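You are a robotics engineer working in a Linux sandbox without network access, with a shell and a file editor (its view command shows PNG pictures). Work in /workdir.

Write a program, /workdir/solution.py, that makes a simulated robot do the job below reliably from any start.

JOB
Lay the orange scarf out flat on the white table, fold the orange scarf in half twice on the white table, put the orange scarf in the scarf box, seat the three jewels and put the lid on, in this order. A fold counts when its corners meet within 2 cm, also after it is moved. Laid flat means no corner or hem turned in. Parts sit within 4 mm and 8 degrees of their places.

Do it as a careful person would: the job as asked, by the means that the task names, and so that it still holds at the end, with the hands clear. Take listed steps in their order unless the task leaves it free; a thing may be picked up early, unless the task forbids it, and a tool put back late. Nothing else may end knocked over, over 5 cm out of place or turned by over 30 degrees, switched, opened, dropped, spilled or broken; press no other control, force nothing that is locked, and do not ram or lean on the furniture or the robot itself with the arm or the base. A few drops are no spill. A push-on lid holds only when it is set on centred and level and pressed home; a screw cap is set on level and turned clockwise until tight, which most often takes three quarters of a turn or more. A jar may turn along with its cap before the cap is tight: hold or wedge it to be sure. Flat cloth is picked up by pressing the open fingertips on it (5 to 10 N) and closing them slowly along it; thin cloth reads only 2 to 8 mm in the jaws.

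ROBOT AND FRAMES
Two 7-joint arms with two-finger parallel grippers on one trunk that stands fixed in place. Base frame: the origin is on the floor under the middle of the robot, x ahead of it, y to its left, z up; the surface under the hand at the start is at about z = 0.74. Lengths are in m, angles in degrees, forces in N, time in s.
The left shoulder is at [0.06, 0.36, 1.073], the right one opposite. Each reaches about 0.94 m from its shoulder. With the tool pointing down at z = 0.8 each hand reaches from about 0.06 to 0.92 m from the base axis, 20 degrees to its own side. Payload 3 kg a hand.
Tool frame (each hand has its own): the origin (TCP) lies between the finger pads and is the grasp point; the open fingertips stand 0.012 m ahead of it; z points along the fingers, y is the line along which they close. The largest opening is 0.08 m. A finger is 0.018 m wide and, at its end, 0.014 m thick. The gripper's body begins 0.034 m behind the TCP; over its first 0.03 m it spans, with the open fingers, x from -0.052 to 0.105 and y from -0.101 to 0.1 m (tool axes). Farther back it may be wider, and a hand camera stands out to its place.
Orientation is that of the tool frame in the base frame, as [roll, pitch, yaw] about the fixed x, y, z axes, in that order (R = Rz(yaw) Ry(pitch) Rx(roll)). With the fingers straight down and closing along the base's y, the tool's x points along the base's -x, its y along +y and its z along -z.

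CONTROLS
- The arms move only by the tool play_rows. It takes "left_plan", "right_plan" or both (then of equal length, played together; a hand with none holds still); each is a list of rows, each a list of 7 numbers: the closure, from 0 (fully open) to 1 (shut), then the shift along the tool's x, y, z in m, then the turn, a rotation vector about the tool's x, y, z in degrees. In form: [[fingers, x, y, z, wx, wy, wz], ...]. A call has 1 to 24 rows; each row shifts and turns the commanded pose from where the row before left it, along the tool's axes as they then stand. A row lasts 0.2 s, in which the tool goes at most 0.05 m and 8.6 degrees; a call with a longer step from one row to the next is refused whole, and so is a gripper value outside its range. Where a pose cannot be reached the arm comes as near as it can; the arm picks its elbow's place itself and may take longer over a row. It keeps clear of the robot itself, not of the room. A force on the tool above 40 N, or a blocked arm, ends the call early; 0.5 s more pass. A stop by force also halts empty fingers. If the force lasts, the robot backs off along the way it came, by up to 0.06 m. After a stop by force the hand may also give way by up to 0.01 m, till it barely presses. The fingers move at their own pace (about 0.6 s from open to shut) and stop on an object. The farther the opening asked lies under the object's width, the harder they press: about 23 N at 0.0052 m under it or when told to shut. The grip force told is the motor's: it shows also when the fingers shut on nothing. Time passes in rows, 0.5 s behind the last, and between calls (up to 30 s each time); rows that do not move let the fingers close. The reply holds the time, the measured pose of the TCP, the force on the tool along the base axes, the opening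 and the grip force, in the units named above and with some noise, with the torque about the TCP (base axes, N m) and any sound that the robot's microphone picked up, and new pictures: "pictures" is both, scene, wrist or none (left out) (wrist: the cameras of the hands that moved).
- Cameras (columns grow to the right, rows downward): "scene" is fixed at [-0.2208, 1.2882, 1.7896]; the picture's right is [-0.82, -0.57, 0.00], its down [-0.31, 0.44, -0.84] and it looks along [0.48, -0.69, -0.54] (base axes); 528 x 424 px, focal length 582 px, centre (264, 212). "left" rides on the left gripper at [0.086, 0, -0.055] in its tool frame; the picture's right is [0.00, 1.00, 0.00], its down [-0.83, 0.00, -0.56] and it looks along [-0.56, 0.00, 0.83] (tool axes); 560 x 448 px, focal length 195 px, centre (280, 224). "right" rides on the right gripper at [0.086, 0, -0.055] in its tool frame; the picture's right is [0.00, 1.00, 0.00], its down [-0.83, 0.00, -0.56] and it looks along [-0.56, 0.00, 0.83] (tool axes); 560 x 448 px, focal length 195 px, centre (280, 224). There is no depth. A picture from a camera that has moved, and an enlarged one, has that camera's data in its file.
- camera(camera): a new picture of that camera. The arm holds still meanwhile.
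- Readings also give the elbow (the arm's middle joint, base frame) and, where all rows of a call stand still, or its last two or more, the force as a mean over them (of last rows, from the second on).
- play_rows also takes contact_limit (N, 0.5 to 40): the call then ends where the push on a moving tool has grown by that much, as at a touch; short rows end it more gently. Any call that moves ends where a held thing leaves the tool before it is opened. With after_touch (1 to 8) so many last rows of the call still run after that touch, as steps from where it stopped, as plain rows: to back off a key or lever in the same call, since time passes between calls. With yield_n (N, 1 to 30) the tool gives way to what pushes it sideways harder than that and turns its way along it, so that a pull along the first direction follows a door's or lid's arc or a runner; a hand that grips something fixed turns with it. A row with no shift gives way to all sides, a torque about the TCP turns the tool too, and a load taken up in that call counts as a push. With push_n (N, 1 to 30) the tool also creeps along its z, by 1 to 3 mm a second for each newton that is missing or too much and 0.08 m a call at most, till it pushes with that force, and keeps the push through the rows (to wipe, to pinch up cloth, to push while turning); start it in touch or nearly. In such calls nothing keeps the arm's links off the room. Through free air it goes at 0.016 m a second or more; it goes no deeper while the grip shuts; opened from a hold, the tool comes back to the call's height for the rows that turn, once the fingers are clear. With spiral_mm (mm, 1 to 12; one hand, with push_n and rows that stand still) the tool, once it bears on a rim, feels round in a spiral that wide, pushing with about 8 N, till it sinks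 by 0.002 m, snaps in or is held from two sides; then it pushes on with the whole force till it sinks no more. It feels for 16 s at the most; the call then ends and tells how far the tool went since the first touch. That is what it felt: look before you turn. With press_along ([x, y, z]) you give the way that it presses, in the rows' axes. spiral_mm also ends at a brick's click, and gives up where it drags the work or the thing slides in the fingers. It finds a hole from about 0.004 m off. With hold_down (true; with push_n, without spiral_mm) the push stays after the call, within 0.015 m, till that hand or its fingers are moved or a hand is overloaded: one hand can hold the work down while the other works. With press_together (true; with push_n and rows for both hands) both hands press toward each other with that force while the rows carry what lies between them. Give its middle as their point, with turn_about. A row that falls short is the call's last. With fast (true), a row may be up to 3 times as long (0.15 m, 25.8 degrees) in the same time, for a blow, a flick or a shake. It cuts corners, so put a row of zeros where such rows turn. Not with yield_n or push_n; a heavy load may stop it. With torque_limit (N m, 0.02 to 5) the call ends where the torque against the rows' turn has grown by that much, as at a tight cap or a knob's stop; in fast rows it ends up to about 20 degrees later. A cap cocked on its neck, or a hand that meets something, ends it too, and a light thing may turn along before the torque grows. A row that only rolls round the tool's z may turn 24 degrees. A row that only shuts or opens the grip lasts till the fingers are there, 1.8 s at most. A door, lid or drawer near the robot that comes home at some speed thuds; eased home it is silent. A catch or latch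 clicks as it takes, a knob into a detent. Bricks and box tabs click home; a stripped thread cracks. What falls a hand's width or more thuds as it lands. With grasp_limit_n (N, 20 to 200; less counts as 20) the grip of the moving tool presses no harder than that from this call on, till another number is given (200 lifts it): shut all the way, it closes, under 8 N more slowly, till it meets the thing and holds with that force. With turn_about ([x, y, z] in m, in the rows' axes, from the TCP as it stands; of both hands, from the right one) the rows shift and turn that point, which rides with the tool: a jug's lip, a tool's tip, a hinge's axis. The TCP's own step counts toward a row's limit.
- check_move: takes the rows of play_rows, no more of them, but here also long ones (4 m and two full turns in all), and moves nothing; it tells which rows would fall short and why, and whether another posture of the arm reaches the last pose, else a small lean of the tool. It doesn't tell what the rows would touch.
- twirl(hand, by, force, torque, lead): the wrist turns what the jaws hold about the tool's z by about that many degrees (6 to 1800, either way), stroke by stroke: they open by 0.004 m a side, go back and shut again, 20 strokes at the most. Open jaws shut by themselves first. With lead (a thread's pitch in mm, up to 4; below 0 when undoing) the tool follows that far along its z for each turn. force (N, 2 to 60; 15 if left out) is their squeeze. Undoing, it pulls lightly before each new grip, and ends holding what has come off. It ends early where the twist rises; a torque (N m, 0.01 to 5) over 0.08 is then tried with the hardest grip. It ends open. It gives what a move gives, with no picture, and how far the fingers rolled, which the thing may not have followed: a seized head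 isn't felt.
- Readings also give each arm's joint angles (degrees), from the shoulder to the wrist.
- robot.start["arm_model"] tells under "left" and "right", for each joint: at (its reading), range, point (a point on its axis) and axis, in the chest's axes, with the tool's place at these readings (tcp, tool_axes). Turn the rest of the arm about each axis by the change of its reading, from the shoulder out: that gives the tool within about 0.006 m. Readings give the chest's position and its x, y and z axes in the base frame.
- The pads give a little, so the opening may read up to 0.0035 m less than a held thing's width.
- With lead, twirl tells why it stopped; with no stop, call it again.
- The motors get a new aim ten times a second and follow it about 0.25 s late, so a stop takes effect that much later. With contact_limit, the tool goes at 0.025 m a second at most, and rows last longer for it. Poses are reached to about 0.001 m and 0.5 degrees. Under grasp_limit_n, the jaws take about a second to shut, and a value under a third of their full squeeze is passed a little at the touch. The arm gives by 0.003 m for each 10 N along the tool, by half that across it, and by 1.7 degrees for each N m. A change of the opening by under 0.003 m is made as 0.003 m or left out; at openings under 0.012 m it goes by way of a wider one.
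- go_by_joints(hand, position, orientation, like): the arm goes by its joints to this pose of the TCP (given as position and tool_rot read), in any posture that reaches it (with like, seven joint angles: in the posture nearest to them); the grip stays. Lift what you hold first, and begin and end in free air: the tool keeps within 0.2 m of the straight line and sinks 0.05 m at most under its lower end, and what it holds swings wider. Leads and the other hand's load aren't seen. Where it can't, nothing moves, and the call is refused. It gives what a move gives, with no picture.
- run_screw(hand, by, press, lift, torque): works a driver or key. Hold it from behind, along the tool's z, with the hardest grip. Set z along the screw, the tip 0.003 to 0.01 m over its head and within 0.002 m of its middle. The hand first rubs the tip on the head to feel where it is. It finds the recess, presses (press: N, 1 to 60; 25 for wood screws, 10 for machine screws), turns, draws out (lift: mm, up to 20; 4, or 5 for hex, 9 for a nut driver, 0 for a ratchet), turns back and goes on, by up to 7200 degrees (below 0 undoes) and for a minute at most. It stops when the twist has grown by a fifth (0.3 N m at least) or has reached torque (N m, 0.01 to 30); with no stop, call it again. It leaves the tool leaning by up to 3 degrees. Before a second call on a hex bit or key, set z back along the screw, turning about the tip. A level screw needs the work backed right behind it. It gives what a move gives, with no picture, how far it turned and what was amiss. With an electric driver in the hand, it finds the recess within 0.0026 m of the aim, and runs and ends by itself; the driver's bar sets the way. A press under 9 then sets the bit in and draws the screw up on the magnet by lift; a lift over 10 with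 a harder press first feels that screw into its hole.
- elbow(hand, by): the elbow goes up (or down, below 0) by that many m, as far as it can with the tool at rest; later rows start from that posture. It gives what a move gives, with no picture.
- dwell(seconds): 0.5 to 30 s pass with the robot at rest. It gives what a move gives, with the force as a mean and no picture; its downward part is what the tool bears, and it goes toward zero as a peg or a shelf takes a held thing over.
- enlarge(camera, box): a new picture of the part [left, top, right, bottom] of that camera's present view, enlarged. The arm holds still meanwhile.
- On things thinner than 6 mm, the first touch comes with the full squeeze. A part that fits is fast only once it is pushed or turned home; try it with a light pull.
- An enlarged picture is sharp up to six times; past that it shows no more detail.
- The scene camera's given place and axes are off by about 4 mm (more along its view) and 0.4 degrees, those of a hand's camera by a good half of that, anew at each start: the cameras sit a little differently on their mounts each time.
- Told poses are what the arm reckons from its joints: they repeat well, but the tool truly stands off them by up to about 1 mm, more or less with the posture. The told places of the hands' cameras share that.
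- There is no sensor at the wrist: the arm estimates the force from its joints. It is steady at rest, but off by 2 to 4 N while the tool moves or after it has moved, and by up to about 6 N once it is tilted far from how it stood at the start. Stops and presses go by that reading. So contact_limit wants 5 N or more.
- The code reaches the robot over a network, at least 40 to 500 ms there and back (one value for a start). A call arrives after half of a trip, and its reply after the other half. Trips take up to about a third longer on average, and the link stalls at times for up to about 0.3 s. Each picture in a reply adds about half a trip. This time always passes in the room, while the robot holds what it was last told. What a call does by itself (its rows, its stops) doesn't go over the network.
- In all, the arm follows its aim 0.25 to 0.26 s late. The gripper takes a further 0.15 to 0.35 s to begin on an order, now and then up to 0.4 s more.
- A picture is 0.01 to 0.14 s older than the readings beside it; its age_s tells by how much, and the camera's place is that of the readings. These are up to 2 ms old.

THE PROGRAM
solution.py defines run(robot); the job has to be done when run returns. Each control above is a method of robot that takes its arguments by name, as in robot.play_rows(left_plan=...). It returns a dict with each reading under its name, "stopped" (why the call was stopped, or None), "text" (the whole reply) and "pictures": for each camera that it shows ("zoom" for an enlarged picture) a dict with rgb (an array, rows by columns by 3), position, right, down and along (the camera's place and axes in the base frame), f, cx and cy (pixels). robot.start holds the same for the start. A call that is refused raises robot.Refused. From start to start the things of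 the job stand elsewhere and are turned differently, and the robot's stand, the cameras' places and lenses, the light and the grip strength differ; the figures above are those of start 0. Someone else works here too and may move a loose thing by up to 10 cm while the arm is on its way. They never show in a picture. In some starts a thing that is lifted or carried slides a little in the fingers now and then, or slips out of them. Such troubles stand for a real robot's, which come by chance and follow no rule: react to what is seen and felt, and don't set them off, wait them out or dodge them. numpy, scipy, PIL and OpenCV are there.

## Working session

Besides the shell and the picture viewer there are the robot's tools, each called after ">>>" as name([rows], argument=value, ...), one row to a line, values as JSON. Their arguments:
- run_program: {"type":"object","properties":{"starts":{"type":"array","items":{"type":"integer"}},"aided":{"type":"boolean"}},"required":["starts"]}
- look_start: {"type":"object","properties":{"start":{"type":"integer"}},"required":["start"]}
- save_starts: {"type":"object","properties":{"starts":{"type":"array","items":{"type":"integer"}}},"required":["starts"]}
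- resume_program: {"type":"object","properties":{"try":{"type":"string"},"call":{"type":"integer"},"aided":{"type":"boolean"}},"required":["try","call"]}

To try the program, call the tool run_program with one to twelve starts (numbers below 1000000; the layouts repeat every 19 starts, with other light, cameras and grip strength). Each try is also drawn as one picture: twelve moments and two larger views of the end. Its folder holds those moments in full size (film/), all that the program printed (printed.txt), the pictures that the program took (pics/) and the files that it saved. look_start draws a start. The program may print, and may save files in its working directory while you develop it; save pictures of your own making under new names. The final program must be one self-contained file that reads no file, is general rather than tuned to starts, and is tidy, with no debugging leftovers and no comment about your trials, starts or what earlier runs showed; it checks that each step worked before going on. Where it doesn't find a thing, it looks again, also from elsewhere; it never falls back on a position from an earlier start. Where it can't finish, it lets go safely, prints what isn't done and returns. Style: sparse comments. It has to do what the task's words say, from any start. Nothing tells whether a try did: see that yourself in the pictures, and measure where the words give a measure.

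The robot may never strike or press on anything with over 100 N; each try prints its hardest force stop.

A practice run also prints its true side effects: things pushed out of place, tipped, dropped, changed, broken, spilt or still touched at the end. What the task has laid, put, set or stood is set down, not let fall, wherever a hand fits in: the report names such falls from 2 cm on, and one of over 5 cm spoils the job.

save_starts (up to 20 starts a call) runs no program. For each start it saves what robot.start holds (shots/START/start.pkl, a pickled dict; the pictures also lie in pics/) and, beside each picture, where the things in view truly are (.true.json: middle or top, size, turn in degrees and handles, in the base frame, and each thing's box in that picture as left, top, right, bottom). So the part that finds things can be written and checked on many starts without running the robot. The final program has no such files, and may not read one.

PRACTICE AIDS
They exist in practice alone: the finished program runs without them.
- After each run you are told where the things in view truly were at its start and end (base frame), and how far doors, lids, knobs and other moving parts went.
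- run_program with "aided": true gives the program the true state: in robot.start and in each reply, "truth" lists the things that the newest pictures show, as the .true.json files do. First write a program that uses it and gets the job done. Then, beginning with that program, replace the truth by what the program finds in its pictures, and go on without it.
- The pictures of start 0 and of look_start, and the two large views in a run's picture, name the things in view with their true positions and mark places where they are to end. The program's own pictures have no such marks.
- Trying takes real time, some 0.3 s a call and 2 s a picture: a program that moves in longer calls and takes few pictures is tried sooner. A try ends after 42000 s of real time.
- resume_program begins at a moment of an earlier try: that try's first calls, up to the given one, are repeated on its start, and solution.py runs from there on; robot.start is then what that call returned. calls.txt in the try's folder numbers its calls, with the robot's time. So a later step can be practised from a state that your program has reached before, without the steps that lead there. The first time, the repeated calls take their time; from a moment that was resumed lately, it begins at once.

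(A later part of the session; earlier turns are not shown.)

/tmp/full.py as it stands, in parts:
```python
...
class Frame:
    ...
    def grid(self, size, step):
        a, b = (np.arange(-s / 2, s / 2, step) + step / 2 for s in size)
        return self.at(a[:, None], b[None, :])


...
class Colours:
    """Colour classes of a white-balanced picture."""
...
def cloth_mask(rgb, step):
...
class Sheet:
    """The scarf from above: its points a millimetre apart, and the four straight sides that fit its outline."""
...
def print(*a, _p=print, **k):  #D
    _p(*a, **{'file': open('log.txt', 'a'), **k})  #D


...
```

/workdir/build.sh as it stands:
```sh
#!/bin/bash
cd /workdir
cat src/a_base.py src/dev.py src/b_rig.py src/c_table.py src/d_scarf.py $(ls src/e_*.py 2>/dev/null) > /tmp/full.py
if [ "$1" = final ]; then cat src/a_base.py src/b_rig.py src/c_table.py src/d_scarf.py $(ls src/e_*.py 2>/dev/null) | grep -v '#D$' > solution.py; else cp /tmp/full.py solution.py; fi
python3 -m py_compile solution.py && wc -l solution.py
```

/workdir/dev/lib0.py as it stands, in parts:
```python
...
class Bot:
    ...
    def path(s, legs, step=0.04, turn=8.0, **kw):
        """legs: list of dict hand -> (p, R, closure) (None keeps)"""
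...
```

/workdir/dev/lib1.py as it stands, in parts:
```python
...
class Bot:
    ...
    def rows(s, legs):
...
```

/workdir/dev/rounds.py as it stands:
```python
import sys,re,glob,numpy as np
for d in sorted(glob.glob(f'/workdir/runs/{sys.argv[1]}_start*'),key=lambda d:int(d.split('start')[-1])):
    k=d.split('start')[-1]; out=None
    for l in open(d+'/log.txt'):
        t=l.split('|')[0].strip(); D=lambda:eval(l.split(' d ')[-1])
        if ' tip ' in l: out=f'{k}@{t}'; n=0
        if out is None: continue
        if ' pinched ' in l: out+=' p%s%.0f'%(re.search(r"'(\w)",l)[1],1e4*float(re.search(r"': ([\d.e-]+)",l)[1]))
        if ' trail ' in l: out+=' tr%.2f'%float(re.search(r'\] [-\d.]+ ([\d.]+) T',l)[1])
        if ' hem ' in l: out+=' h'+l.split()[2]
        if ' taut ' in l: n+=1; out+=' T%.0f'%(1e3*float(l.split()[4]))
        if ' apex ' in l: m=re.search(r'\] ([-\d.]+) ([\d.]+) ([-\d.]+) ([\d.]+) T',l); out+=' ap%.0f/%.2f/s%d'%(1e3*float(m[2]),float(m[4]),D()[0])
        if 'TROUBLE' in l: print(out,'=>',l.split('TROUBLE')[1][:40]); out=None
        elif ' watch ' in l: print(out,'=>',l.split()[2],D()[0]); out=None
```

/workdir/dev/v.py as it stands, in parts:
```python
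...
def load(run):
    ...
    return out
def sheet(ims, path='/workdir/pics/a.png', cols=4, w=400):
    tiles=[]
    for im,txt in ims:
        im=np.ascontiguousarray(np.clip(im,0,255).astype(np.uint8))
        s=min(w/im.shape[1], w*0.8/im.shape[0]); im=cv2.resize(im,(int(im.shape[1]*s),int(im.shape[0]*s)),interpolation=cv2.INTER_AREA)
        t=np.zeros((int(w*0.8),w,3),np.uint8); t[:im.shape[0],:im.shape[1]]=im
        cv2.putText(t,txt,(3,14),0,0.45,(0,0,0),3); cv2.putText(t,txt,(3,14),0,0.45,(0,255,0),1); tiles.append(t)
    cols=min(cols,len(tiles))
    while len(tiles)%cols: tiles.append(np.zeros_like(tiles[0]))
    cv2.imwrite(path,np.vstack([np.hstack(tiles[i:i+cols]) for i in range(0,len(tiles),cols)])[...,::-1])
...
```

```bash
cd /workdir; cat runs/049_start142/log.txt | cut -c1-260 | head -60; sed -n '/^class Probe\|^def run/,$p' runs/049_start142/solution.py | tail -60
```

```text
   27|1    TEXT ['stopped in row 5 (left hand): the force on the tool passed its limit at 40 N (the readings are from after the stop); the commanded pose is now the measured one']
   58|2 PROBE 2.9 2.0(6) 2.1(-1) | 3.5 1.4(8) 1.5(-0) | 3.8 0.4(6) 0.4(9) | 3.4 0.3(7) 0.5(1)
def run(robot):
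    rig = Rig(robot)
    bench = Bench(rig)
    scarf = Scarf(rig, bench)
    for _ in range(24):
        try:
            bench.prepare()
            if not scarf.packed:
                scarf.fold_and_pack()
            for name in POCKETS:
                if name not in bench.seated:
                    bench.seat(name)
            bench.close_box()
            break
        except SystemExit: return  #D
        except Trouble as trouble:
            print(f'Trying again: {trouble}.')
            D.trouble(trouble, rig)  #D
            let_go(bench, scarf)
        except GiveUp as trouble:
            print(f'Giving up: {trouble}.')
            break
    try:
        rig.park(*HANDS)
    except Trouble as trouble:
        print(f'While taking the hands away: {trouble}.')
    undone = ['folding and packing the scarf'] * (not scarf.packed)
    undone += [f'seating the {name}' for name in POCKETS if name not in bench.seated] + ['putting the lid on'] * (not bench.closed)
    print(f'Not done: {", ".join(undone)}.' if undone else 'Done.')
_run = run  #D
def run(robot):  #D
    try: _run(robot)  #D
    except SystemExit: pass  #D
    except Exception: import traceback; D.log('CRASH', traceback.format_exc())  #D


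def run(robot):
    rig = Rig(robot); sc = Scarf(rig, Bench(rig)); out = []
    for hand, c in (('left', Frame((0.79, 0.19), 45)), ('left', Frame((0.39, 0.19), 135)), ('right', Frame((0.79, -0.14), -45)), ('right', Frame((0.39, -0.14), -135))):
        z = TABLE + 0.003
        rig.park(OTHER[hand])
        rig.play(sc.over(hand, c, 0.07, 0, 0.86, 0.048))
        rig.play(sc.over(hand, c, 0.07, 0, z + 0.08, 0.048), sc.over(hand, c, 0.07, 0, z + 0.035, 0.045), sc.over(hand, c, 0.07, 0, z, 0.012), sc.over(hand, c, 0.03, 0, z, 0.01))
        a = rig.pose[hand][2]
        rig.play({hand: {}, 'rows': 8}, push_n=6); b = rig.pose[hand][2]; f = D.last[hand + '_contact_force'][2]
        rig.go(hand, z=TABLE + 0.04)
        rig.play(sc.over(hand, c, 0.03, 0, TABLE + 0.02, 0.035)); rig.play(sc.over(hand, c, 0.03, 0, TABLE - 0.004, 0.005), contact_limit=12)
        d = rig.pose[hand][2]; g = D.last[hand + '_contact_force'][2]
        out.append('%.1f %.1f(%.0f) %.1f(%.0f)' % (1e3 * (a - TABLE - TIP), 1e3 * (b - TABLE - TIP), f, 1e3 * (d - TABLE - TIP), g))
        rig.go(hand, z=0.9)
    D.log('PROBE', ' | '.join(out))
```

```bash
cd /workdir; grep -n "TEXT" runs/048_start142/log.txt | grep -i "push\|touch" | cut -c1-260 | sed -n 1,30p
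```

```text
(no output)
```

```bash
cd /workdir; for d in runs/049_*; do echo $d $(grep PROBE $d/log.txt); done; python3 dev/s.py 048 140,141 'watch|slid|scooped|placed|packed' 220 | tail -42
```

```text
runs/049_start104 56|2 PROBE 2.7 0.6(5) 0.4(1) | 3.2 0.3(7) 0.2(2) | 3.4 0.4(6) 0.5(7) | 3.7 0.3(8) 0.5(1)
runs/049_start123 62|3 PROBE 2.6 1.0(6) 0.7(8) | 3.1 0.5(4) 1.0(1) | 2.5 0.4(5) 0.4(8) | 2.5 0.1(8) 0.2(-0)
runs/049_start142 58|2 PROBE 2.9 2.0(6) 2.1(-1) | 3.5 1.4(8) 1.5(-0) | 3.8 0.4(6) 0.4(9) | 3.4 0.3(7) 0.5(1)
runs/049_start28 60|2 PROBE 4.1 0.4(7) 0.5(8) | 3.8 0.2(7) 0.3(1) | 1.9 1.1(7) 1.2(-0) | 3.8 0.8(7) 0.8(-0)
runs/049_start47 57|2 PROBE 2.6 0.7(7) 0.6(7) | 3.6 0.6(8) 0.7(1) | 2.3 -0.4(6) -0.2(9) | 3.7 0.0(7) 0.1(0)
runs/049_start66 59|2 PROBE 2.8 0.2(6) 0.1(-0) | 3.9 0.2(8) 0.5(-1) | 2.1 0.4(7) 0.4(8) | 2.9 0.6(6) 0.6(0)
runs/049_start85 63|3 PROBE 2.3 -0.3(5) -0.4(7) | 2.6 0.1(0) -0.1(2) | 2.8 0.1(6) 0.2(7) | 3.8 0.4(5) 0.1(2)
runs/049_start9 62|2 PROBE 2.8 0.2(6) 0.4(9) | 3.2 0.7(-0) 0.2(-0) | 2.4 -0.3(7) -0.3(6) | 3.2 0.1(6) 0.0(2)
535|66 slid [.5789,.0] .49 d [2,8,340,341,341,342]
556|67 scooped -.005 2 [.0021,.0021] .49 d [1,8,337,338,339,340]
566|69 placed [[.6352,.0716,.7618],[.6441,-.0688,.7619]] [[10,56,14,77,9,71,-71],[10,57,14,74,9,72,-71]] .26 d [4,8,27,28,29,30]
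578|70 watch .259 sides [182,177,174,175] miss [1,2,2,5] 3 .26 d [1,3,4,6,6,8]
586|71 watch .26 sides [182,176,175,175] miss [1,2,3,5] 3 .26 d [1,3,4,6,6,8]
605|73 watch .264 sides [177,185,177,177] miss [8,2,4,1] 44 .26 d [3,7,7,8,9,9]
605|73 slid [.5092,.0] .26 d [3,7,7,8,9,9]
620|74 scooped -.005 4 [.0059] .26 d [1,2,3,8,9,11]
642|78 packed 31466 0 [-.0995,-.1315] [.0885,.0585] [173,183,174,178] [4,0,5,9] .26 d [4,5,6,8,9,11]
649|78 packed 31460 0 [-.0995,-.1315] [.0885,.0585] [174,183,173,178] [4,0,3,9] .26 d [4,5,6,8,9,10]
== 141
62|4 watch .227 sides [221,138,206,110] miss [4,10,8,9] -17 .21 d [71,91,112,116,118,142]
201|33 watch .58 sides [184,268,383,335] miss [49,0,26,25] 3 .55 d [39,309,323,325,334,334]
311|49 watch .908 sides [353,285,342,359] miss [3,11,0,9] 9 .86 d [210,337,344,350,408,460]
340|52 watch .919 sides [356,280,347,364] miss [4,5,0,9] 11 .87 d [215,338,353,355,409,472]
356|54 watch .892 sides [352,271,347,350] miss [0,0,0,7] -3 .86 d [220,339,348,354,407,474]
356|54 slid [.4008,.067] .86 d [220,339,348,354,407,474]
377|55 scooped -.005 1 [.0018,.0016] .86 d [218,339,345,350,405,471]
400|59 watch 1.021 sides [349,353,353,351] miss [0,1,5,1] -1 .98 d [344,350,352,353,483,505]
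455|64 watch .974 sides [357,334,325,357] miss [2,3,0,0] 0 .94 d [321,353,354,355,470,507]
473|66 watch 1.005 sides [349,346,345,351] miss [0,0,0,0] -1 .97 d [346,350,354,354,484,509]
473|66 slid [.4008,.067] .97 d [346,350,354,354,484,509]
493|67 scooped -.005 1 [.0018,.0018] .97 d [346,349,351,351,481,506]
516|70 watch 1.022 sides [352,351,352,352] miss [0,1,0,0] -3 .98 d [347,351,354,354,486,508]
571|76 watch 1.017 sides [352,349,352,351] miss [0,1,0,0] -3 .98 d [349,350,352,354,486,507]
587|77 watch 1.015 sides [351,350,351,348] miss [0,0,1,0] -2 .99 d [349,350,355,356,488,508]
587|77 slid [.4008,.067] .99 d [349,350,355,356,488,508]
609|78 scooped -.005 1 [.0018,.0018] .98 d [348,350,352,353,487,504]
619|80 placed [[.627,.2172,.7616],[.6267,-.1068,.762]] [[7,49,7,86,-3,73,-75],[1,57,26,78,-11,76,-62]] .49 d [29,37,343,346,348,348]
630|81 watch .511 sides [358,171,353,173] miss [5,1,1,0] 1 .49 d [5,11,347,348,350,351]
649|82 watch .512 sides [357,172,353,175] miss [6,3,2,0] 1 .49 d [4,11,348,349,351,352]
670|84 watch .514 sides [177,352,177,349] miss [0,1,3,2] 0 .5 d [4,11,347,347,350,350]
670|84 slid [.5787,.0] .5 d [4,11,347,347,350,350]
690|85 scooped -.005 2 [.002,.0022] .5 d [5,11,343,346,346,349]
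700|87 placed [[.6309,.0689,.7629],[.636,-.0748,.7617]] [[11,55,13,78,10,70,-72],[9,56,14,77,9,71,-71]] .26 d [3,11,33,33,34,35]
712|87 watch .266 sides [182,180,177,176] miss [3,4,0,0] 3 .26 d [6,7,8,10,11,13]
720|88 watch .266 sides [182,180,177,177] miss [2,4,0,0] 3 .26 d [6,6,8,10,10,12]
740|90 watch .264 sides [177,180,181,176] miss [0,1,3,1] 44 .26 d [7,10,10,12,12,13]
740|90 slid [.5196,.0] .26 d [7,10,10,12,12,13]
756|92 scooped -.005 4 [.004] .26 d [3,3,3,10,10,12]
778|95 packed 31094 0 [-.0995,-.1205] [.0885,.0545] [174,178,170,184] [3,1,2,11] .25 d [8,9,10,11,13,15]
785|95 packed 30999 0 [-.0995,-.1205] [.0885,.0545] [174,176,168,183] [2,1,2,11] .25 d [8,8,10,10,13,15]
```

```bash
cd /workdir; cat dev/lay4.py; python3 dev/lay4.py 048; cat dev/mock.py
```

```text
# lay4.py runs: corner offsets (mm) of layers 2,3,4(top) from layer 1, along the second (u) and first (v) fold
import sys,re,glob,numpy as np
def C(l):
    m=re.search(r' T (\[\[.*?\]\])',l); return np.array(eval(m.group(1))) if m else None
R={}
for run in sys.argv[1].split(','):
  for d in sorted(glob.glob(f'/workdir/runs/{run}_start*'),key=lambda d:int(d.split('start')[-1])):
    try: L=open(d+'/log.txt').read().split('\n')
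    except FileNotFoundError: continue
    w=[i for i,l in enumerate(L) if ' way ' in l]
    if not w: continue
    i=w[-1]; way=float(L[i].split(' way ')[1].split()[0])
    pk=[l for l in L[i:] if ' packed ' in l and C(l) is not None]
    if not pk: continue
    pl=[j for j in range(i) if ' placed ' in L[j]]
    flat=[C(l) for l in L[:pl[-2]] if ' watch ' in l][-1]; m=flat[:,:2].mean(0)
    order=[int(np.argmax((flat[:,:2]-m)@k)) for k in ((1,-1),(-1,-1),(-1,1),(1,1))]
    ws=[l for l in L[pl[-1]:i] if ' watch ' in l]
    def off(c,diag):
        a=np.radians(diag-45); A=np.array([[np.cos(a),np.sin(a)],[-np.sin(a),np.cos(a)]]); p=c[order][:,:2]@A.T*1000; return p[1:]-p[0]
    st={'fold2':off(C(ws[0]),45),'wiped':off(C(ws[1]),45),'box':off(C(pk[0]),way),'end':off(C(pk[-1]),way)}
    print(d.split('/')[-1].replace('start',''),*[f"{k} "+'/'.join(f'{u:.0f},{v:.0f}' for u,v in o) for k,o in st.items()],sep=' | ')
    for k,o in st.items(): R.setdefault(k,[]).append(o)
for k,o in R.items(): print(k,'mean',np.mean(o,0).round(1).tolist(),'sd',np.std(o,0).round(1).tolist())
048_140 | fold2 0,-8/0,-1/-3,-2 | wiped 0,-8/0,-1/-3,-2 | box -3,-11/-4,-4/-8,-4 | end -3,-10/-2,-3/-8,-3
048_141 | fold2 -2,-11/2,0/-4,-3 | wiped -2,-10/2,1/-4,-2 | box -6,-12/-4,-3/-13,-6 | end -6,-12/-4,-3/-12,-6
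048_143 | fold2 -1,-10/2,-7/-4,-1 | wiped -1,-10/3,-6/-3,0 | box -3,-11/-3,-8/-10,-4 | end -3,-11/-4,-7/-9,-3
048_144 | fold2 6,0/8,-8/2,-17 | wiped 6,0/16,5/14,7 | box 6,-2/12,3/7,5 | end 6,-2/12,3/8,5
048_145 | fold2 0,-1/-5,-3/-11,-3 | wiped 0,-1/-5,-3/-11,-3 | box -0,-1/-9,-3/-16,-4 | end -1,-2/-9,-3/-17,-5
048_146 | fold2 0,-3/6,1/0,-1 | wiped 0,-3/6,1/0,-1 | box -3,-5/1,-0/-9,-0 | end -3,-5/1,-0/-9,-0
048_147 | fold2 -3,-4/-1,-2/-9,-1 | wiped -3,-4/-1,-2/-9,-1 | box -2,-6/-1,-5/-11,-5 | end -2,-6/-1,-5/-10,-5
048_148 | fold2 6,-3/8,-2/-6,-14 | wiped 6,-3/8,-2/1,-4 | box 4,-4/3,-3/-5,-7 | end 4,-4/3,-3/-5,-4
048_149 | fold2 0,0/7,-1/2,-7 | wiped 0,0/7,-1/2,-7 | box -2,-3/3,-4/-4,-10 | end -2,-3/3,-5/-3,-11
048_150 | fold2 -6,1/4,-2/-3,1 | wiped -6,1/3,-2/-3,1 | box -5,-3/3,-7/-7,-8 | end -4,-3/5,-8/-4,-7
fold2 mean [[0.0, -3.9], [3.1, -2.5], [-3.6, -4.8]] sd [[3.5, 4.1], [4.1, 2.7], [4.1, 5.7]]
wiped mean [[0.0, -3.8], [3.9, -1.0], [-1.6, -1.2]] sd [[3.5, 3.9], [5.5, 2.8], [6.5, 3.5]]
box mean [[-1.4, -5.7], [0.1, -3.5], [-7.6, -4.3]] sd [[3.5, 3.9], [5.2, 3.1], [5.9, 3.9]]
end mean [[-1.3, -5.7], [0.3, -3.6], [-7.0, -3.9]] sd [[3.4, 3.6], [5.3, 3.1], [6.1, 4.0]]
"""Kinematic dry run: catches Python errors, refused rows and poses out of reach."""
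import sys, json, glob, numpy as np
sys.path.insert(0,'/workdir')
import solution as S
from scipy.spatial.transform import Rotation as R
class Robot:
    class Refused(Exception): pass
    def __init__(s):
        s.p={'left':np.array([.53,.3,1.03]),'right':np.array([.59,-.27,1.05])}; s.R={h:R.from_euler('xyz',[180,0,180],degrees=True) for h in s.p}
        s.w={h:.08 for h in s.p}; s.t=0; s.thing=.002; s.start=s.reply(); s.worst={}
    def reply(s,stopped=None):
        r={'clock':s.t,'stopped':stopped,'text':''}
        for h in s.p: r.update({h+'_position':s.p[h].copy(),h+'_tool_rot':s.R[h].as_euler('xyz',degrees=True),h+'_grip_width':s.w[h],h+'_joint angles':[-S.SIDE[h]*S.heading(s.p[h][:2]-S.shoulder(h))]+[0]*6})
        return r
    def go_by_joints(s,hand,position,orientation,like):
        s.p[hand]=np.array(position); s.R[hand]=R.from_euler('xyz',orientation,degrees=True); return s.reply()
    def play_rows(s,**k):
        fr=[f for f in __import__('traceback').extract_stack() if 'solution' in f.filename]
        names=[f.name for f in fr if f.name not in('send','play','go','haul','run','<module>')]
        n=max(len(k.get(h+'_plan',[])) for h in s.p); assert 1<=n<=24
        for i in range(n):
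            for h in s.p:
                if h+'_plan' not in k: continue
                row=np.array(k[h+'_plan'][i]); assert np.linalg.norm(row[1:4])<=.05 and np.linalg.norm(row[4:])<=8.6,(names,row)
                s.p[h]=s.p[h]+s.R[h].apply(row[1:4]); s.R[h]=s.R[h]*R.from_rotvec(row[4:],degrees=True)
                s.w[h]=max((1-row[0])*.08, s.thing if row[0]>.99 else 0)
                f=s.R[h].as_matrix()[:,2]; w=s.p[h]-.21*f-np.array([.06,.36*S.SIDE[h],1.073]); L=np.hypot(w@f,np.linalg.norm(np.cross(w,f))-.088)
                if L>.712: s.worst[names[-1]+h[0]]=round(max(L,s.worst.get(names[-1]+h[0],0)),3)
            s.t+=.2
            B=np.array([[x,y,z] for x in np.linspace(-.052,.105,7) for y in np.linspace(-.1,.1,9) for z in (-.034,-.064)])
            P={h:s.p[h]+s.R[h].apply(B) for h in s.p}
            dd=np.linalg.norm(P['left'][:,None]-P['right'][None],axis=-1).min()
            if dd<.03: s.worst['GAP '+names[-1]]=round(min(dd,s.worst.get('GAP '+names[-1],1)),3)
            if k.get('contact_limit') and names[-1]=='lower' and i==n-2: return s.reply('touch')
            if k.get('contact_limit') and names[-1]=='stretch' and i==n-4: return s.reply('touch')
        s.t+=1
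        return s.reply()
for k in map(int,sys.argv[1:]):
    T={}
    for f in glob.glob(f'/workdir/shots/{k}/pics/*.true.json'):
        for x in json.load(open(f))['things']: T[x['name']]=x
    ro=Robot(); rig=S.Rig(ro); b=S.Bench(rig); sc=S.Scarf(rig,b); S.D.start=k; F=S.Frame
    c=T['white table']['top']; b.table=F(c); b.edge=c[0]-.264
    b.box=F(T['scarf box']['centre'],T['scarf box']['yaw']); b.lid=F(T['scarf box lid']['centre'],T['scarf box lid']['yaw'])
    b.jewels={n:np.array(T[m]['centre'][:2]) for n,m in (('ring','scarf ring'),('round brooch',)*2,('square brooch',)*2)}
    rig.look=lambda *a,**k:type('V',(),{'sample':lambda s,p:np.zeros(p.shape)+(200,130,50)})(); b.survey=lambda *a:None; S.table_border=lambda *a:0
    b.choose_work_area(); y=b.work.xy[1]; e=b.edge
    S.fit_cuboid=lambda v,f,*a:f
    def close(hand,name,xy): rig.travel(hand,xy,.87,0); ro.thing=S.WIDTH[name]; return F(xy,10)
    b.close_look=close; b.lid_in_hand=lambda:(0,0)
    tl=S.Bench.take_lid
    def take_lid(hand): ro.thing=.025; tl(b,hand)
    b.take_lid=take_lid
    rect=lambda x,yy,sx,sy,a=0:F((x,yy),a).grid((sx,sy),.001).reshape(-1,2)
    tri=rect(e-.01,y,.35,.35,45); tri=tri[tri[:,0]>e+.0]
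    near=rect(e+.21,y,.35,.35); near=near[((near-(e+.21,y))@(1,-1)<.28)&((near-(e+.21,y))@(-1,1)<.335)&((near-(e+.21,y))@(-1,-1)<.335)]
    y2=y-np.clip(y,-.11,.11); y3=y-np.clip(y,-.07,.07)
    st={'p':rect(.63,y,.13,.27,10)}
    def after(name,*outs):
        f=getattr(sc,name); outs=list(outs)
        def g(*a,**k):
            if name in('slide_to_edge','turn_to_edge'): st['p']=outs.pop(0) if len(outs)>1 else outs[0]; return f(*a,**k)
            r=f(*a,**k); st['p']=outs.pop(0) if len(outs)>1 else outs[0]; return r
        setattr(sc,name,g)
    after('pick_up',rect(e+.22,y,.4,.1,40)); after('lay_triangle',tri); after('open_out',near); after('lay_again',rect(e+.21,y,.35,.35))
    after('slide_to_edge',rect(e+.155,y,.35,.35),rect(e+.175,y,.35,.35),rect(e+.155,y,.35,.35),rect(e+.155,y2,.35,.175)); after('turn_to_edge',rect(e+.175,y2,.35,.175))
    after('fold',rect(.54 if e<.4 else .65,y,.175,.35),rect(.54 if e<.4 else .65,y2,.175,.175))
    c2=sc.corners_to_edge
    def cte(sh): st['p']=rect(e+.094,y3,.175,.175,45); return c2(sh)
    sc.corners_to_edge=cte
    def outline(hand,x,yy,z):
        rig.travel(hand,(e+x,yy),z,0,gap=.08); ro.thing=.0027
        return st['p']
    sc.watch=lambda yy=None:(rig.park('right'),S.Sheet(outline('left',.12,sc.lane,1.13)))[1]
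    sc.far_corner=lambda h,g:np.array([.63,g[1]+.012*S.SIDE[h]])
    sc.outline=outline
    tc=sc.take_trailing_hem
    def trail(): ro.thing=.002; return tc()
    sc.take_trailing_hem=trail
    ph=S.Bench.press_home; b.press_home=lambda *a:ph(b,*a) or True
    def seen():
        b.measure('left',b.box,S.BOX_SIZE,S.BOX_TOP,S.nearest(b.box.yaw,0,90)); return rect(*b.box.at(*S.INSIDE),.175,.175,b.box.yaw)
    sc.seen_in_box=seen
    try:
        sc.fold_and_pack(); t1=ro.t
        for n in S.POCKETS: b.seat(n)
        b.close_box(); print(k,'ok',round(e,3),round(y,3),round(t1),round(ro.t),ro.worst)
    except S.Trouble as t: print(k,'TROUBLE',t,[f.name for f in __import__('traceback').extract_tb(sys.exc_info()[2])],ro.worst)
```

```bash
cd /workdir; for s in 140 141 146 149 150; do grep -h " watch " runs/048_start$s/log.txt | tail -7 | python3 -c "
import sys,re
for l in sys.stdin:
    m=re.search(r' T (\[\[.*?\]\])',l); c=eval(m.group(1)); print(l.split()[2], sorted(round((p[2]-.74)*1000,1) for p in c), end=' | ')
print()"; done; grep -h "wiped" runs/048_start14[0-3]/log.txt | awk '{print $NF}' | tr -d ']' | tr '\n' ' '
```

```text
1.004 [-4.0, -1.0, 1.0, 11.0] | 0.512 [1.0, 2.0, 11.0, 12.0] | 0.514 [1.0, 2.0, 10.0, 10.0] | 0.512 [1.0, 2.0, 10.0, 11.0] | 0.259 [1.0, 2.0, 2.0, 3.0] | 0.26 [1.0, 2.0, 2.0, 3.0] | 0.264 [-9.0, -2.0, -1.0, 0.0] | 
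1.015 [1.0, 2.0, 6.0, 9.0] | 0.511 [1.0, 2.0, 4.0, 5.0] | 0.512 [1.0, 2.0, 3.0, 3.0] | 0.514 [1.0, 1.0, 1.0, 2.0] | 0.266 [1.0, 2.0, 8.0, 8.0] | 0.266 [1.0, 2.0, 7.0, 8.0] | 0.264 [-4.0, -1.0, 6.0, 7.0] | 
1.02 [-6.0, -1.0, 1.0, 5.0] | 0.514 [1.0, 2.0, 5.0, 8.0] | 0.515 [1.0, 2.0, 4.0, 5.0] | 0.51 [-2.0, -1.0, 1.0, 3.0] | 0.264 [1.0, 2.0, 2.0, 4.0] | 0.264 [1.0, 2.0, 2.0, 4.0] | 0.264 [-3.0, 1.0, 1.0, 3.0] | 
1.01 [-15.0, 0.0, 1.0, 1.0] | 0.514 [1.0, 1.0, 3.0, 6.0] | 0.514 [1.0, 1.0, 2.0, 2.0] | 0.511 [-10.0, 0.0, 1.0, 3.0] | 0.262 [1.0, 2.0, 2.0, 5.0] | 0.262 [1.0, 2.0, 2.0, 5.0] | 0.263 [-5.0, -1.0, 0.0, 5.0] | 
1.014 [-5.0, -5.0, 1.0, 7.0] | 0.513 [1.0, 6.0, 6.0, 7.0] | 0.514 [1.0, 4.0, 6.0, 6.0] | 0.514 [1.0, 5.0, 6.0, 7.0] | 0.263 [1.0, 3.0, 3.0, 5.0] | 0.262 [1.0, 3.0, 3.0, 5.0] | 0.265 [-5.0, 0.0, 1.0, 3.0] | 
5.1 3.4 0.4 5.5 3.6 5.2 2.1 3.6 2.4 1.7 5.5 5.4 -0.1 4.0 5.0 4.2 4.2 0.9 1.6 5.1 -0.2 7.3 4.4 5.4 5.4 1.0 
```

```bash
cd /workdir; cat dev/flatq.py; python3 dev/flatq.py 046,047,048 2>&1 | cut -c1-200
```

```text
# flatq.py runs: at the flat state accepted for folding, how far each true corner is pulled in (mm) and lifted
import sys,re,glob,numpy as np
from scipy.optimize import least_squares
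def C(l):
    m=re.search(r' T (\[\[.*?\]\])',l); return np.array(eval(m.group(1))) if m else None
K=np.array(((-1,1),(-1,-1),(1,-1),(1,1)))
for run in sys.argv[1].split(','):
  for d in sorted(glob.glob(f'/workdir/runs/{run}_start*'),key=lambda d:int(d.split('start')[-1])):
    L=open(d+'/log.txt').read().split('\n'); ws=[i for i,l in enumerate(L) if ' watch ' in l and C(l) is not None]
    for i,l in enumerate(L):
        if ' top ' not in l: continue
        w=[L[j] for j in ws if j<i][-2]
        if float(w.split()[2])<.8: continue
        c=C(w); c=c[[int(np.argmax((c[:,:2]-c[:,:2].mean(0))@k)) for k in K]]
        def f(v):
            R=np.array([[np.cos(v[2]),np.sin(v[2])],[-np.sin(v[2]),np.cos(v[2])]]); return ((c[:,:2]-v[:2])@R.T-.175*K)*K
        r=f(least_squares(lambda v:f(v).ravel(),[*c[:,:2].mean(0),0],loss='cauchy',f_scale=.002).x)*1000
        print(d.split('/')[-1].replace('start',''),w.split('|')[0],re.search(r'miss \S.*?\]',w)[0],'true',' '.join(f'{a:.0f},{b:.0f},z{(z-.74)*1000:.0f}' for (a,b),z in zip(r,c[:,2])),w.split(']] ')[-1].split()[0])
047_127   375 miss [0, 1, 7, 0] true 7,3,z3 -1,-1,z2 1,1,z1 -2,-1,z4 0.98
047_128   360 miss [0, 2, 6, 0] true 2,2,z1 -1,-0,z6 4,5,z1 -0,-4,z3 1.0
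047_129   576 miss [1, 2, 4, 1] true 0,8,z7 -2,-9,z11 -0,0,z1 -6,-7,z2 0.93
047_129  1115 miss [0, 1, 6, 0] true 4,3,z4 0,0,z7 5,2,z1 0,0,z4 0.99
047_131   456 miss [3, 0, 1, 0] true 13,-0,z1 0,-2,z11 3,0,z1 -11,-0,z8 0.98
047_132   421 miss [4, 2, 0, 0] true -0,1,z3 -16,1,z7 17,0,z1 -3,-16,z11 0.95
047_133   521 miss [0, 5, 2, 14] true 1,1,z7 -1,-1,z11 0,2,z3 -9,-11,z1 0.98
047_133  1285 miss [1, 1, 6, 3] true -0,-0,z15 -1,-6,z13 -0,-1,z3 -7,-3,z4 0.97
047_134   386 miss [4, 2, 8, 0] true 1,2,z6 -1,-1,z1 3,3,z1 -1,-1,z3 0.98
047_135   708 miss [0, 1, 11, 11] true 1,5,z1 -1,-1,z1 1,1,z1 -13,-14,z1 0.98
047_136   401 miss [4, 0, 8, 1] true -0,1,z1 1,1,z1 2,-1,z1 -13,-2,z2 0.97
047_137   904 miss [0, 0, 3, 6] true 4,-1,z3 -2,-4,z8 -2,-2,z11 1,-2,z1 0.97
047_138   788 miss [0, 2, 1, 1] true 12,-0,z2 0,-1,z15 2,-0,z2 -12,-2,z10 0.99
048_140   436 miss [2, 1, 9, 0] true 2,1,z1 -1,-8,z1 0,1,z1 -0,-7,z12 0.98
048_141   571 miss [0, 1, 0, 0] true 4,12,z4 0,-12,z9 2,-0,z6 0,-1,z9 0.98
048_143   893 miss [0, 2, 8, 1] true 0,4,z1 -0,-14,z7 3,0,z1 -2,-3,z10 0.96
048_144   554 miss [0, 5, 4, 11] true -1,1,z4 1,1,z16 1,-4,z1 -16,-1,z1 0.98
048_145   566 miss [4, 4, 4, 8] true 1,-0,z1 2,-0,z1 3,-1,z1 1,-4,z1 0.98
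048_146   513 miss [0, 2, 6, 1] true 2,3,z1 0,1,z1 6,2,z1 1,1,z5 0.98
048_147   359 miss [0, 2, 6, 1] true 2,2,z1 -0,-0,z1 2,5,z3 -0,-1,z1 0.99
048_148   691 miss [0, 6, 4, 15] true 1,2,z3 -2,-0,z15 0,1,z1 -10,-9,z1 0.99
048_149   553 miss [7, 1, 1, 3] true 5,3,z1 -0,-0,z2 2,1,z1 -1,-0,z1 1.0
048_150   445 miss [5, 5, 2, 0] true 1,1,z1 -0,-1,z1 2,4,z1 -0,-0,z7 0.98
```

```bash
cd /workdir; cat dev/pale.py; python3 dev/rounds.py 048 | cut -c1-240
```

```text
import sys,glob,pickle; sys.path[:0]=['/workdir/dev','/workdir']
import numpy as np,cv2
from v import load
import solution as S
out=[]
for run in ('047','048'):
  for d in sorted(glob.glob(f'/workdir/runs/{run}_start*')):
    for p in load(d.split('/')[-1]):
        t=p['truth'].get('orange scarf',{})
        if p['tag']!='outline' or t.get('lies_open',0)<.92 or p['hand']!='left': continue
        c=np.array(t['own_corners'])
        if c[:,2].min()<.7395: continue
        v=S.View(p['pic'],p['white'],p['mount']); edge=p['pose']['left'][0]-.12
        grid=S.Frame((edge+.23,p['pose']['left'][1])).grid((.54,.8),.001); rgb=v.sample(S.raised(grid,.742))
        beyond,red=grid[...,0]<edge+.003,rgb[...,0]; rgb[beyond&(red<1.5*rgb[...,2])&(red<1.4*np.median(red[beyond]))]=0
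        out.append((d[-3:],p['t'],edge,grid[0,0],rgb.astype(np.float16),c))
pickle.dump(out,open('/tmp/pale.pkl','wb')); print(len(out))
139@112 pl28 tr0.15 h-1 pr21 T388 ap242/0.31/s68 pl21 T291 => 0.795 145
139@393 pl24 tr0.28 tr0.27 h-1 pr21 T438 ap251/0.31/s60 pl21 T215 => 0.795 233
139@497 pl24 tr0.33 h-1 pr24 T394 ap247/0.29/s76 pl21 T219 => 0.824 254
139@613 pl18 tr0.31 h-1 pr21 T439 ap256/0.31/s117 pl21 T290 => 0.728 150
139@738 pl18 tr0.17 h1 pr32 T439 ap188/0.38/s12 pr794 =>  the second corner was not pinched ['run
139@828 pl32 tr0.29 h1 pr24 T439 ap322/0.31/s120 pl21 T290 => 0.892 216
140@87 pl88 =>  the pinch is too thick to be safe ['run
140@124 pl21 tr0.21 h1 pr24 T413 ap314/0.31/s83 pl24 T291 => 0.894 225
141@62 pl20 tr0.27 h1 pr24 T345 ap314/0.32/s85 pl24 T290 => 0.58 39
141@201 pl20 tr0.30 h-1 pr20 T440 ap244/0.31/s36 pl20 T291 => 0.908 210
142@62 pl23 tr0.24 h-1 pr23 T438 ap259/0.29/s42 pl23 T220 => 0.718 175
142@220 pl27 tr0.29 h-1 pr0 tr0.33 h-1 pr21 T393 ap287/0.29/s63 pl23 T290 => 0.86 195
142@642 pl25 tr0.25 h-1 pr23 T411 ap235/0.29/s70 pl19 T240 => 0.958 290
142@822 pl21 tr0.36 h-1 pr23 T438 ap261/0.30/s136 pl21 T290 => 0.71 148
142@933 pl21 tr0.35 h1 pr0 tr0.37 h1 pr21 T439 ap316/0.28/s90 pl21 T289 => 0.943 290
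143@64 pl21 tr0.26 h-1 pr18 T438 ap259/0.35/s38 pl27 T216 => 0.848 256
143@301 pl21 tr0.28 h-1 pr21 T438 ap275/0.28/s45 pl18 T290 => 0.701 169
143@420 pl27 tr0.26 h1 pr24 T440 ap237/0.29/s115 pl21 T206 => 0.722 209
143@537 pl21 tr0.38 h-1 pr27 T436 ap272/0.30/s75 pl24 T290 => 0.495 85
143@654 pl24 tr0.22 h-1 pr24 T413 ap306/0.31/s91 pl21 T290 => 0.727 129
144@90 pl21 tr0.29 h-1 pr23 T316 ap332/0.30/s145 pl23 T290 => 0.554 65
144@243 pl16 tr0.30 h-1 pr18 T440 ap291/0.30/s118 pl23 T289 => 0.845 156
145@82 pl18 tr0.27 h-1 pr16 T301 ap278/0.48/s173 pl22 T290 => 0.72 128
145@240 pl20 tr0.33 h1 pr18 T299 ap270/0.48/s182 pl20 T250 => 0.853 247
146@68 pl19 tr0.17 h1 pr19 T438 ap258/0.30/s96 pl23 T220 => 0.832 285
146@216 pl23 tr0.30 h-1 pr19 T439 ap316/0.29/s88 pl23 T291 => 0.852 180
147@87 pl24 tr0.21 h-1 pr22 T356 ap339/0.32/s85 pl22 T289 => 0.898 297
148@90 pl22 tr0.27 h-1 pr29 T342 ap250/0.31/s121 pl26 T248 => 0.414 137
148@248 pl24 tr0.23 h-1 pr26 T408 ap228/0.36/s26 pl26 T200 => 0.423 38
148@361 pl22 tr0.22 h1 pr22 T435 ap287/0.33/s114 pl26 T290 => 0.927 214
149@113 pl22 tr0.30 h-1 pr22 T376 ap259/0.25/s100 pl19 T222 => 0.767 204
149@257 pl22 tr0.22 h1 pr26 T373 ap313/0.31/s107 pl19 T289 => 0.899 226
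150@94 pl27 tr0.27 h-1 pr19 T407 ap262/0.33/s55 pl23 T217 => 0.912 275
```

```bash
cd /workdir; ./build.sh; cat > dev/pale2.py <<'EOF'
import sys,pickle; sys.path[:0]=['/workdir']
import numpy as np, solution as S
from scipy.optimize import least_squares
K=np.array(S.Sheet.CORNERS); rows=[]
init=S.Colours.__init__
def patched(th):
    def f(s,rgb):
        init(s,rgb); red,green,blue=np.moveaxis(rgb+2.0,-1,0); hue=(green-blue)/np.maximum(red-blue,1)
        s.warm=(s.warmth>th)&(hue>.25)&(hue<.9)
    return f
for n,t,edge,g0,rgb,c in pickle.load(open('/tmp/pale.pkl','rb')):
    rgb=rgb.astype(np.float32); grid=g0+np.stack(np.mgrid[:rgb.shape[0],:rgb.shape[1]],-1)*.001
    c=c[[int(np.argmax((c[:,:2]-c[:,:2].mean(0))@k)) for k in K]]
    def f(v):
        R=np.array([[np.cos(v[2]),np.sin(v[2])],[-np.sin(v[2]),np.cos(v[2])]]); return ((c[:,:2]-v[:2])@R.T-.175*K)*K
    r=f(least_squares(lambda v:f(v).ravel(),[*c[:,:2].mean(0),0],loss='cauchy',f_scale=.002).x)*1000
    out=[]
    for th in (.15,.10,.07):
        S.Colours.__init__=patched(th); sh=S.Sheet(grid[S.cloth_mask(rgb,.001)]); out.append((np.array(list(sh.missing.values()))*1000,sh.sides*1000))
    rows.append((n,t,r,c[:,2],out))
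pickle.dump(rows,open('/tmp/pale2.pkl','wb'))
for n,t,r,z,out in rows:
    for i in range(4):
        m=[o[0][i] for o in out]
        if max(m)>6.5 or r[i].sum()<-17: print(n,int(t),'NL NR FR FL'.split()[i],'true %.0f,%.0f z%.0f'%(*r[i],(z[i]-.74)*1e3),np.round(m).astype(int), end='  |  ')
print(); print(len(rows), [np.mean([r[4][k][1] for r in rows],0).round(1) for k in range(3)])
EOF
python3 dev/pale2.py | fold -w 220
```

```text
1573 solution.py
127 319 FR true 1,2 z3 [7 6 5]  |  127 375 FR true 1,1 z1 [7 6 6]  |  128 304 FR true 3,0 z1 [7 6 6]  |  128 359 FR true 4,5 z1 [6 7 6]  |  129 523 FL true -16,-4 z5 [3 3 4]  |  131 387 NR true -20,-43 z17 [19 21 20]  | 
 132 364 FL true -14,-16 z8 [10 11 11]  |  132 420 FL true -3,-16 z11 [2 2 2]  |  133 446 NR true -11,-14 z8 [ 9 10 10]  |  133 446 FL true -6,-18 z2 [13 13 14]  |  133 521 FL true -9,-11 z1 [14 14 15]  |  133 1227 FR tr
ue -3,-1 z2 [8 7 6]  |  133 1227 FL true -13,-13 z8 [10 11 11]  |  134 334 FR true 4,5 z1 [ 9 10 10]  |  134 386 FR true 3,3 z1 [ 9  9 10]  |  135 650 FR true 1,4 z1 [13 11 10]  |  135 650 FL true -12,-29 z0 [17 19 19]  
|  135 708 FR true 1,1 z1 [12 11 10]  |  135 708 FL true -13,-14 z1 [12 13 13]  |  136 342 FR true 1,-2 z1 [8 8 8]  |  136 342 FL true -15,-4 z4 [3 4 3]  |  136 400 FR true 2,-1 z1 [8 8 9]  |  137 850 FL true 3,-9 z1 [7 
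7 8]  |  137 904 FL true 1,-2 z1 [7 6 6]  |  138 734 FL true -11,-18 z7 [17 18 18]  |  139 1083 FR true -58,-55 z1 [31 32 32]  |  139 1083 FL true 1,-0 z1 [6 6 7]  |  139 1137 FR true -57,-56 z1 [38 39 40]  |  139 1204 F
R true -56,-48 z1 [30 31 32]  |  139 1264 FR true -56,-62 z1 [37 37 37]  |  139 1330 FR true -59,-48 z1 [30 32 32]  |  140 382 FR true 0,1 z1 [8 8 8]  |  140 435 FR true 0,1 z1 [9 9 8]  |  141 455 FL true 0,-37 z10 [1 0 
1]  |  142 439 FR true 0,-1 z1 [10 10 10]  |  142 767 NL true -20,-1 z6 [14 12 11]  |  142 767 NR true -5,-1 z1 [7 8 8]  |  142 767 FL true -0,-60 z1 [7 7 8]  |  142 1213 FR true -23,-25 z16 [12 13 12]  |  143 300 NR tru
e -12,-44 z2 [1 0 0]  |  143 837 NR true -2,-15 z7 [2 2 3]  |  143 837 FR true -1,-0 z1 [12 11 11]  |  143 837 FL true -3,-9 z12 [5 6 7]  |  143 893 FR true 3,0 z1 [8 9 9]  |  143 910 FR true 5,1 z1 [7 7 7]  |  144 494 F
R true 2,0 z1 [9 8 8]  |  144 494 FL true -10,-10 z2 [13 14 14]  |  144 554 FL true -16,-1 z1 [12 12 14]  |  145 498 FR true 0,-0 z1 [7 7 7]  |  145 498 FL true 2,-16 z1 [15 15 15]  |  145 566 FL true 1,-4 z1 [9 9 9]  | 
 146 454 FR true 5,0 z1 [7 6 6]  |  146 454 FL true 0,-7 z5 [7 7 7]  |  146 513 FR true 6,2 z1 [7 7 6]  |  147 304 FL true -0,-5 z1 [ 8  9 10]  |  147 359 FR true 2,5 z3 [7 5 4]  |  148 548 NL true -0,-86 z7 [2 3 3]  |  
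148 548 NR true -95,73 z18 [ 9 10  9]  |  148 548 FR true -0,-0 z1 [12 11 11]  |  148 548 FL true -16,-19 z1 [21 22 23]  |  148 616 NR true -1,-14 z16 [7 6 6]  |  148 616 FL true -9,-7 z1 [14 14 14]  |  148 690 FL true -
10,-9 z1 [15 16 16]  |  149 482 FL true -0,-8 z1 [8 8 7]  |  149 552 NL true 5,3 z1 [7 4 4]  |  150 356 NL true 0,1 z1 [7 5 5]  |  
61 [array([348.5, 350.2, 350.6, 350.3]), array([349.6, 351.6, 352.4, 352.1]), array([350.5, 352.7, 353.9, 353.4])]
```

```bash
cd /workdir; cat > dev/pale3.py <<'EOF'
import sys,pickle; sys.path[:0]=['/workdir']
import numpy as np, cv2, solution as S
K=np.array(S.Sheet.CORNERS); tiles=[]
want={('135',708):(2,3),('143',837):(2,),('142',439):(2,),('148',548):(2,),('134',386):(2,),('140',435):(2,),('144',554):(3,),('148',690):(3,),('133',521):(3,),('145',566):(3,),('147',304):(3,)}
for n,t,edge,g0,rgb,c in pickle.load(open('/tmp/pale.pkl','rb')):
    if (n,int(t)) not in want: continue
    rgb=rgb.astype(np.float32); grid=g0+np.stack(np.mgrid[:rgb.shape[0],:rgb.shape[1]],-1)*.001
    c=c[[int(np.argmax((c[:,:2]-c[:,:2].mean(0))@k)) for k in K]]
    m=S.cloth_mask(rgb,.001); sh=S.Sheet(grid[m])
    for i in want[n,int(t)]:
        k=tuple(K[i]); p=((sh.corner[k]-g0)*1000).astype(int)-K[i]*15; sl=(slice(p[0]-35,p[0]+35),slice(p[1]-35,p[1]+35))
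        im=cv2.resize(np.clip(rgb[sl],0,255).astype(np.uint8),None,fx=5,fy=5,interpolation=cv2.INTER_CUBIC).copy()
        mm=cv2.resize(m[sl].astype(np.uint8),None,fx=5,fy=5,interpolation=cv2.INTER_NEAREST)
        cv2.drawContours(im,cv2.findContours(mm,cv2.RETR_EXTERNAL,cv2.CHAIN_APPROX_NONE)[0],-1,(0,0,255),1)
        for q,col in ((sh.corner[k],(0,160,0)),(c[i,:2],(255,0,0))):
            u=((q-g0)*1000-(p-35)+.5)*5; cv2.circle(im,(int(u[1]),int(u[0])),3,col,-1)
        cv2.putText(im,f'{n} {int(t)} {"NL NR FR FL".split()[i]} {sh.missing[k]*1000:.0f}',(5,15),0,.5,(0,0,0),1); tiles.append(cv2.resize(im,(350,350)))
while len(tiles)%4: tiles.append(tiles[0]*0)
cv2.imwrite('pics/a.png',np.vstack([np.hstack(tiles[i:i+4]) for i in range(0,len(tiles),4)])[...,::-1])
EOF
python3 dev/pale3.py
```

```text
(no output)
```

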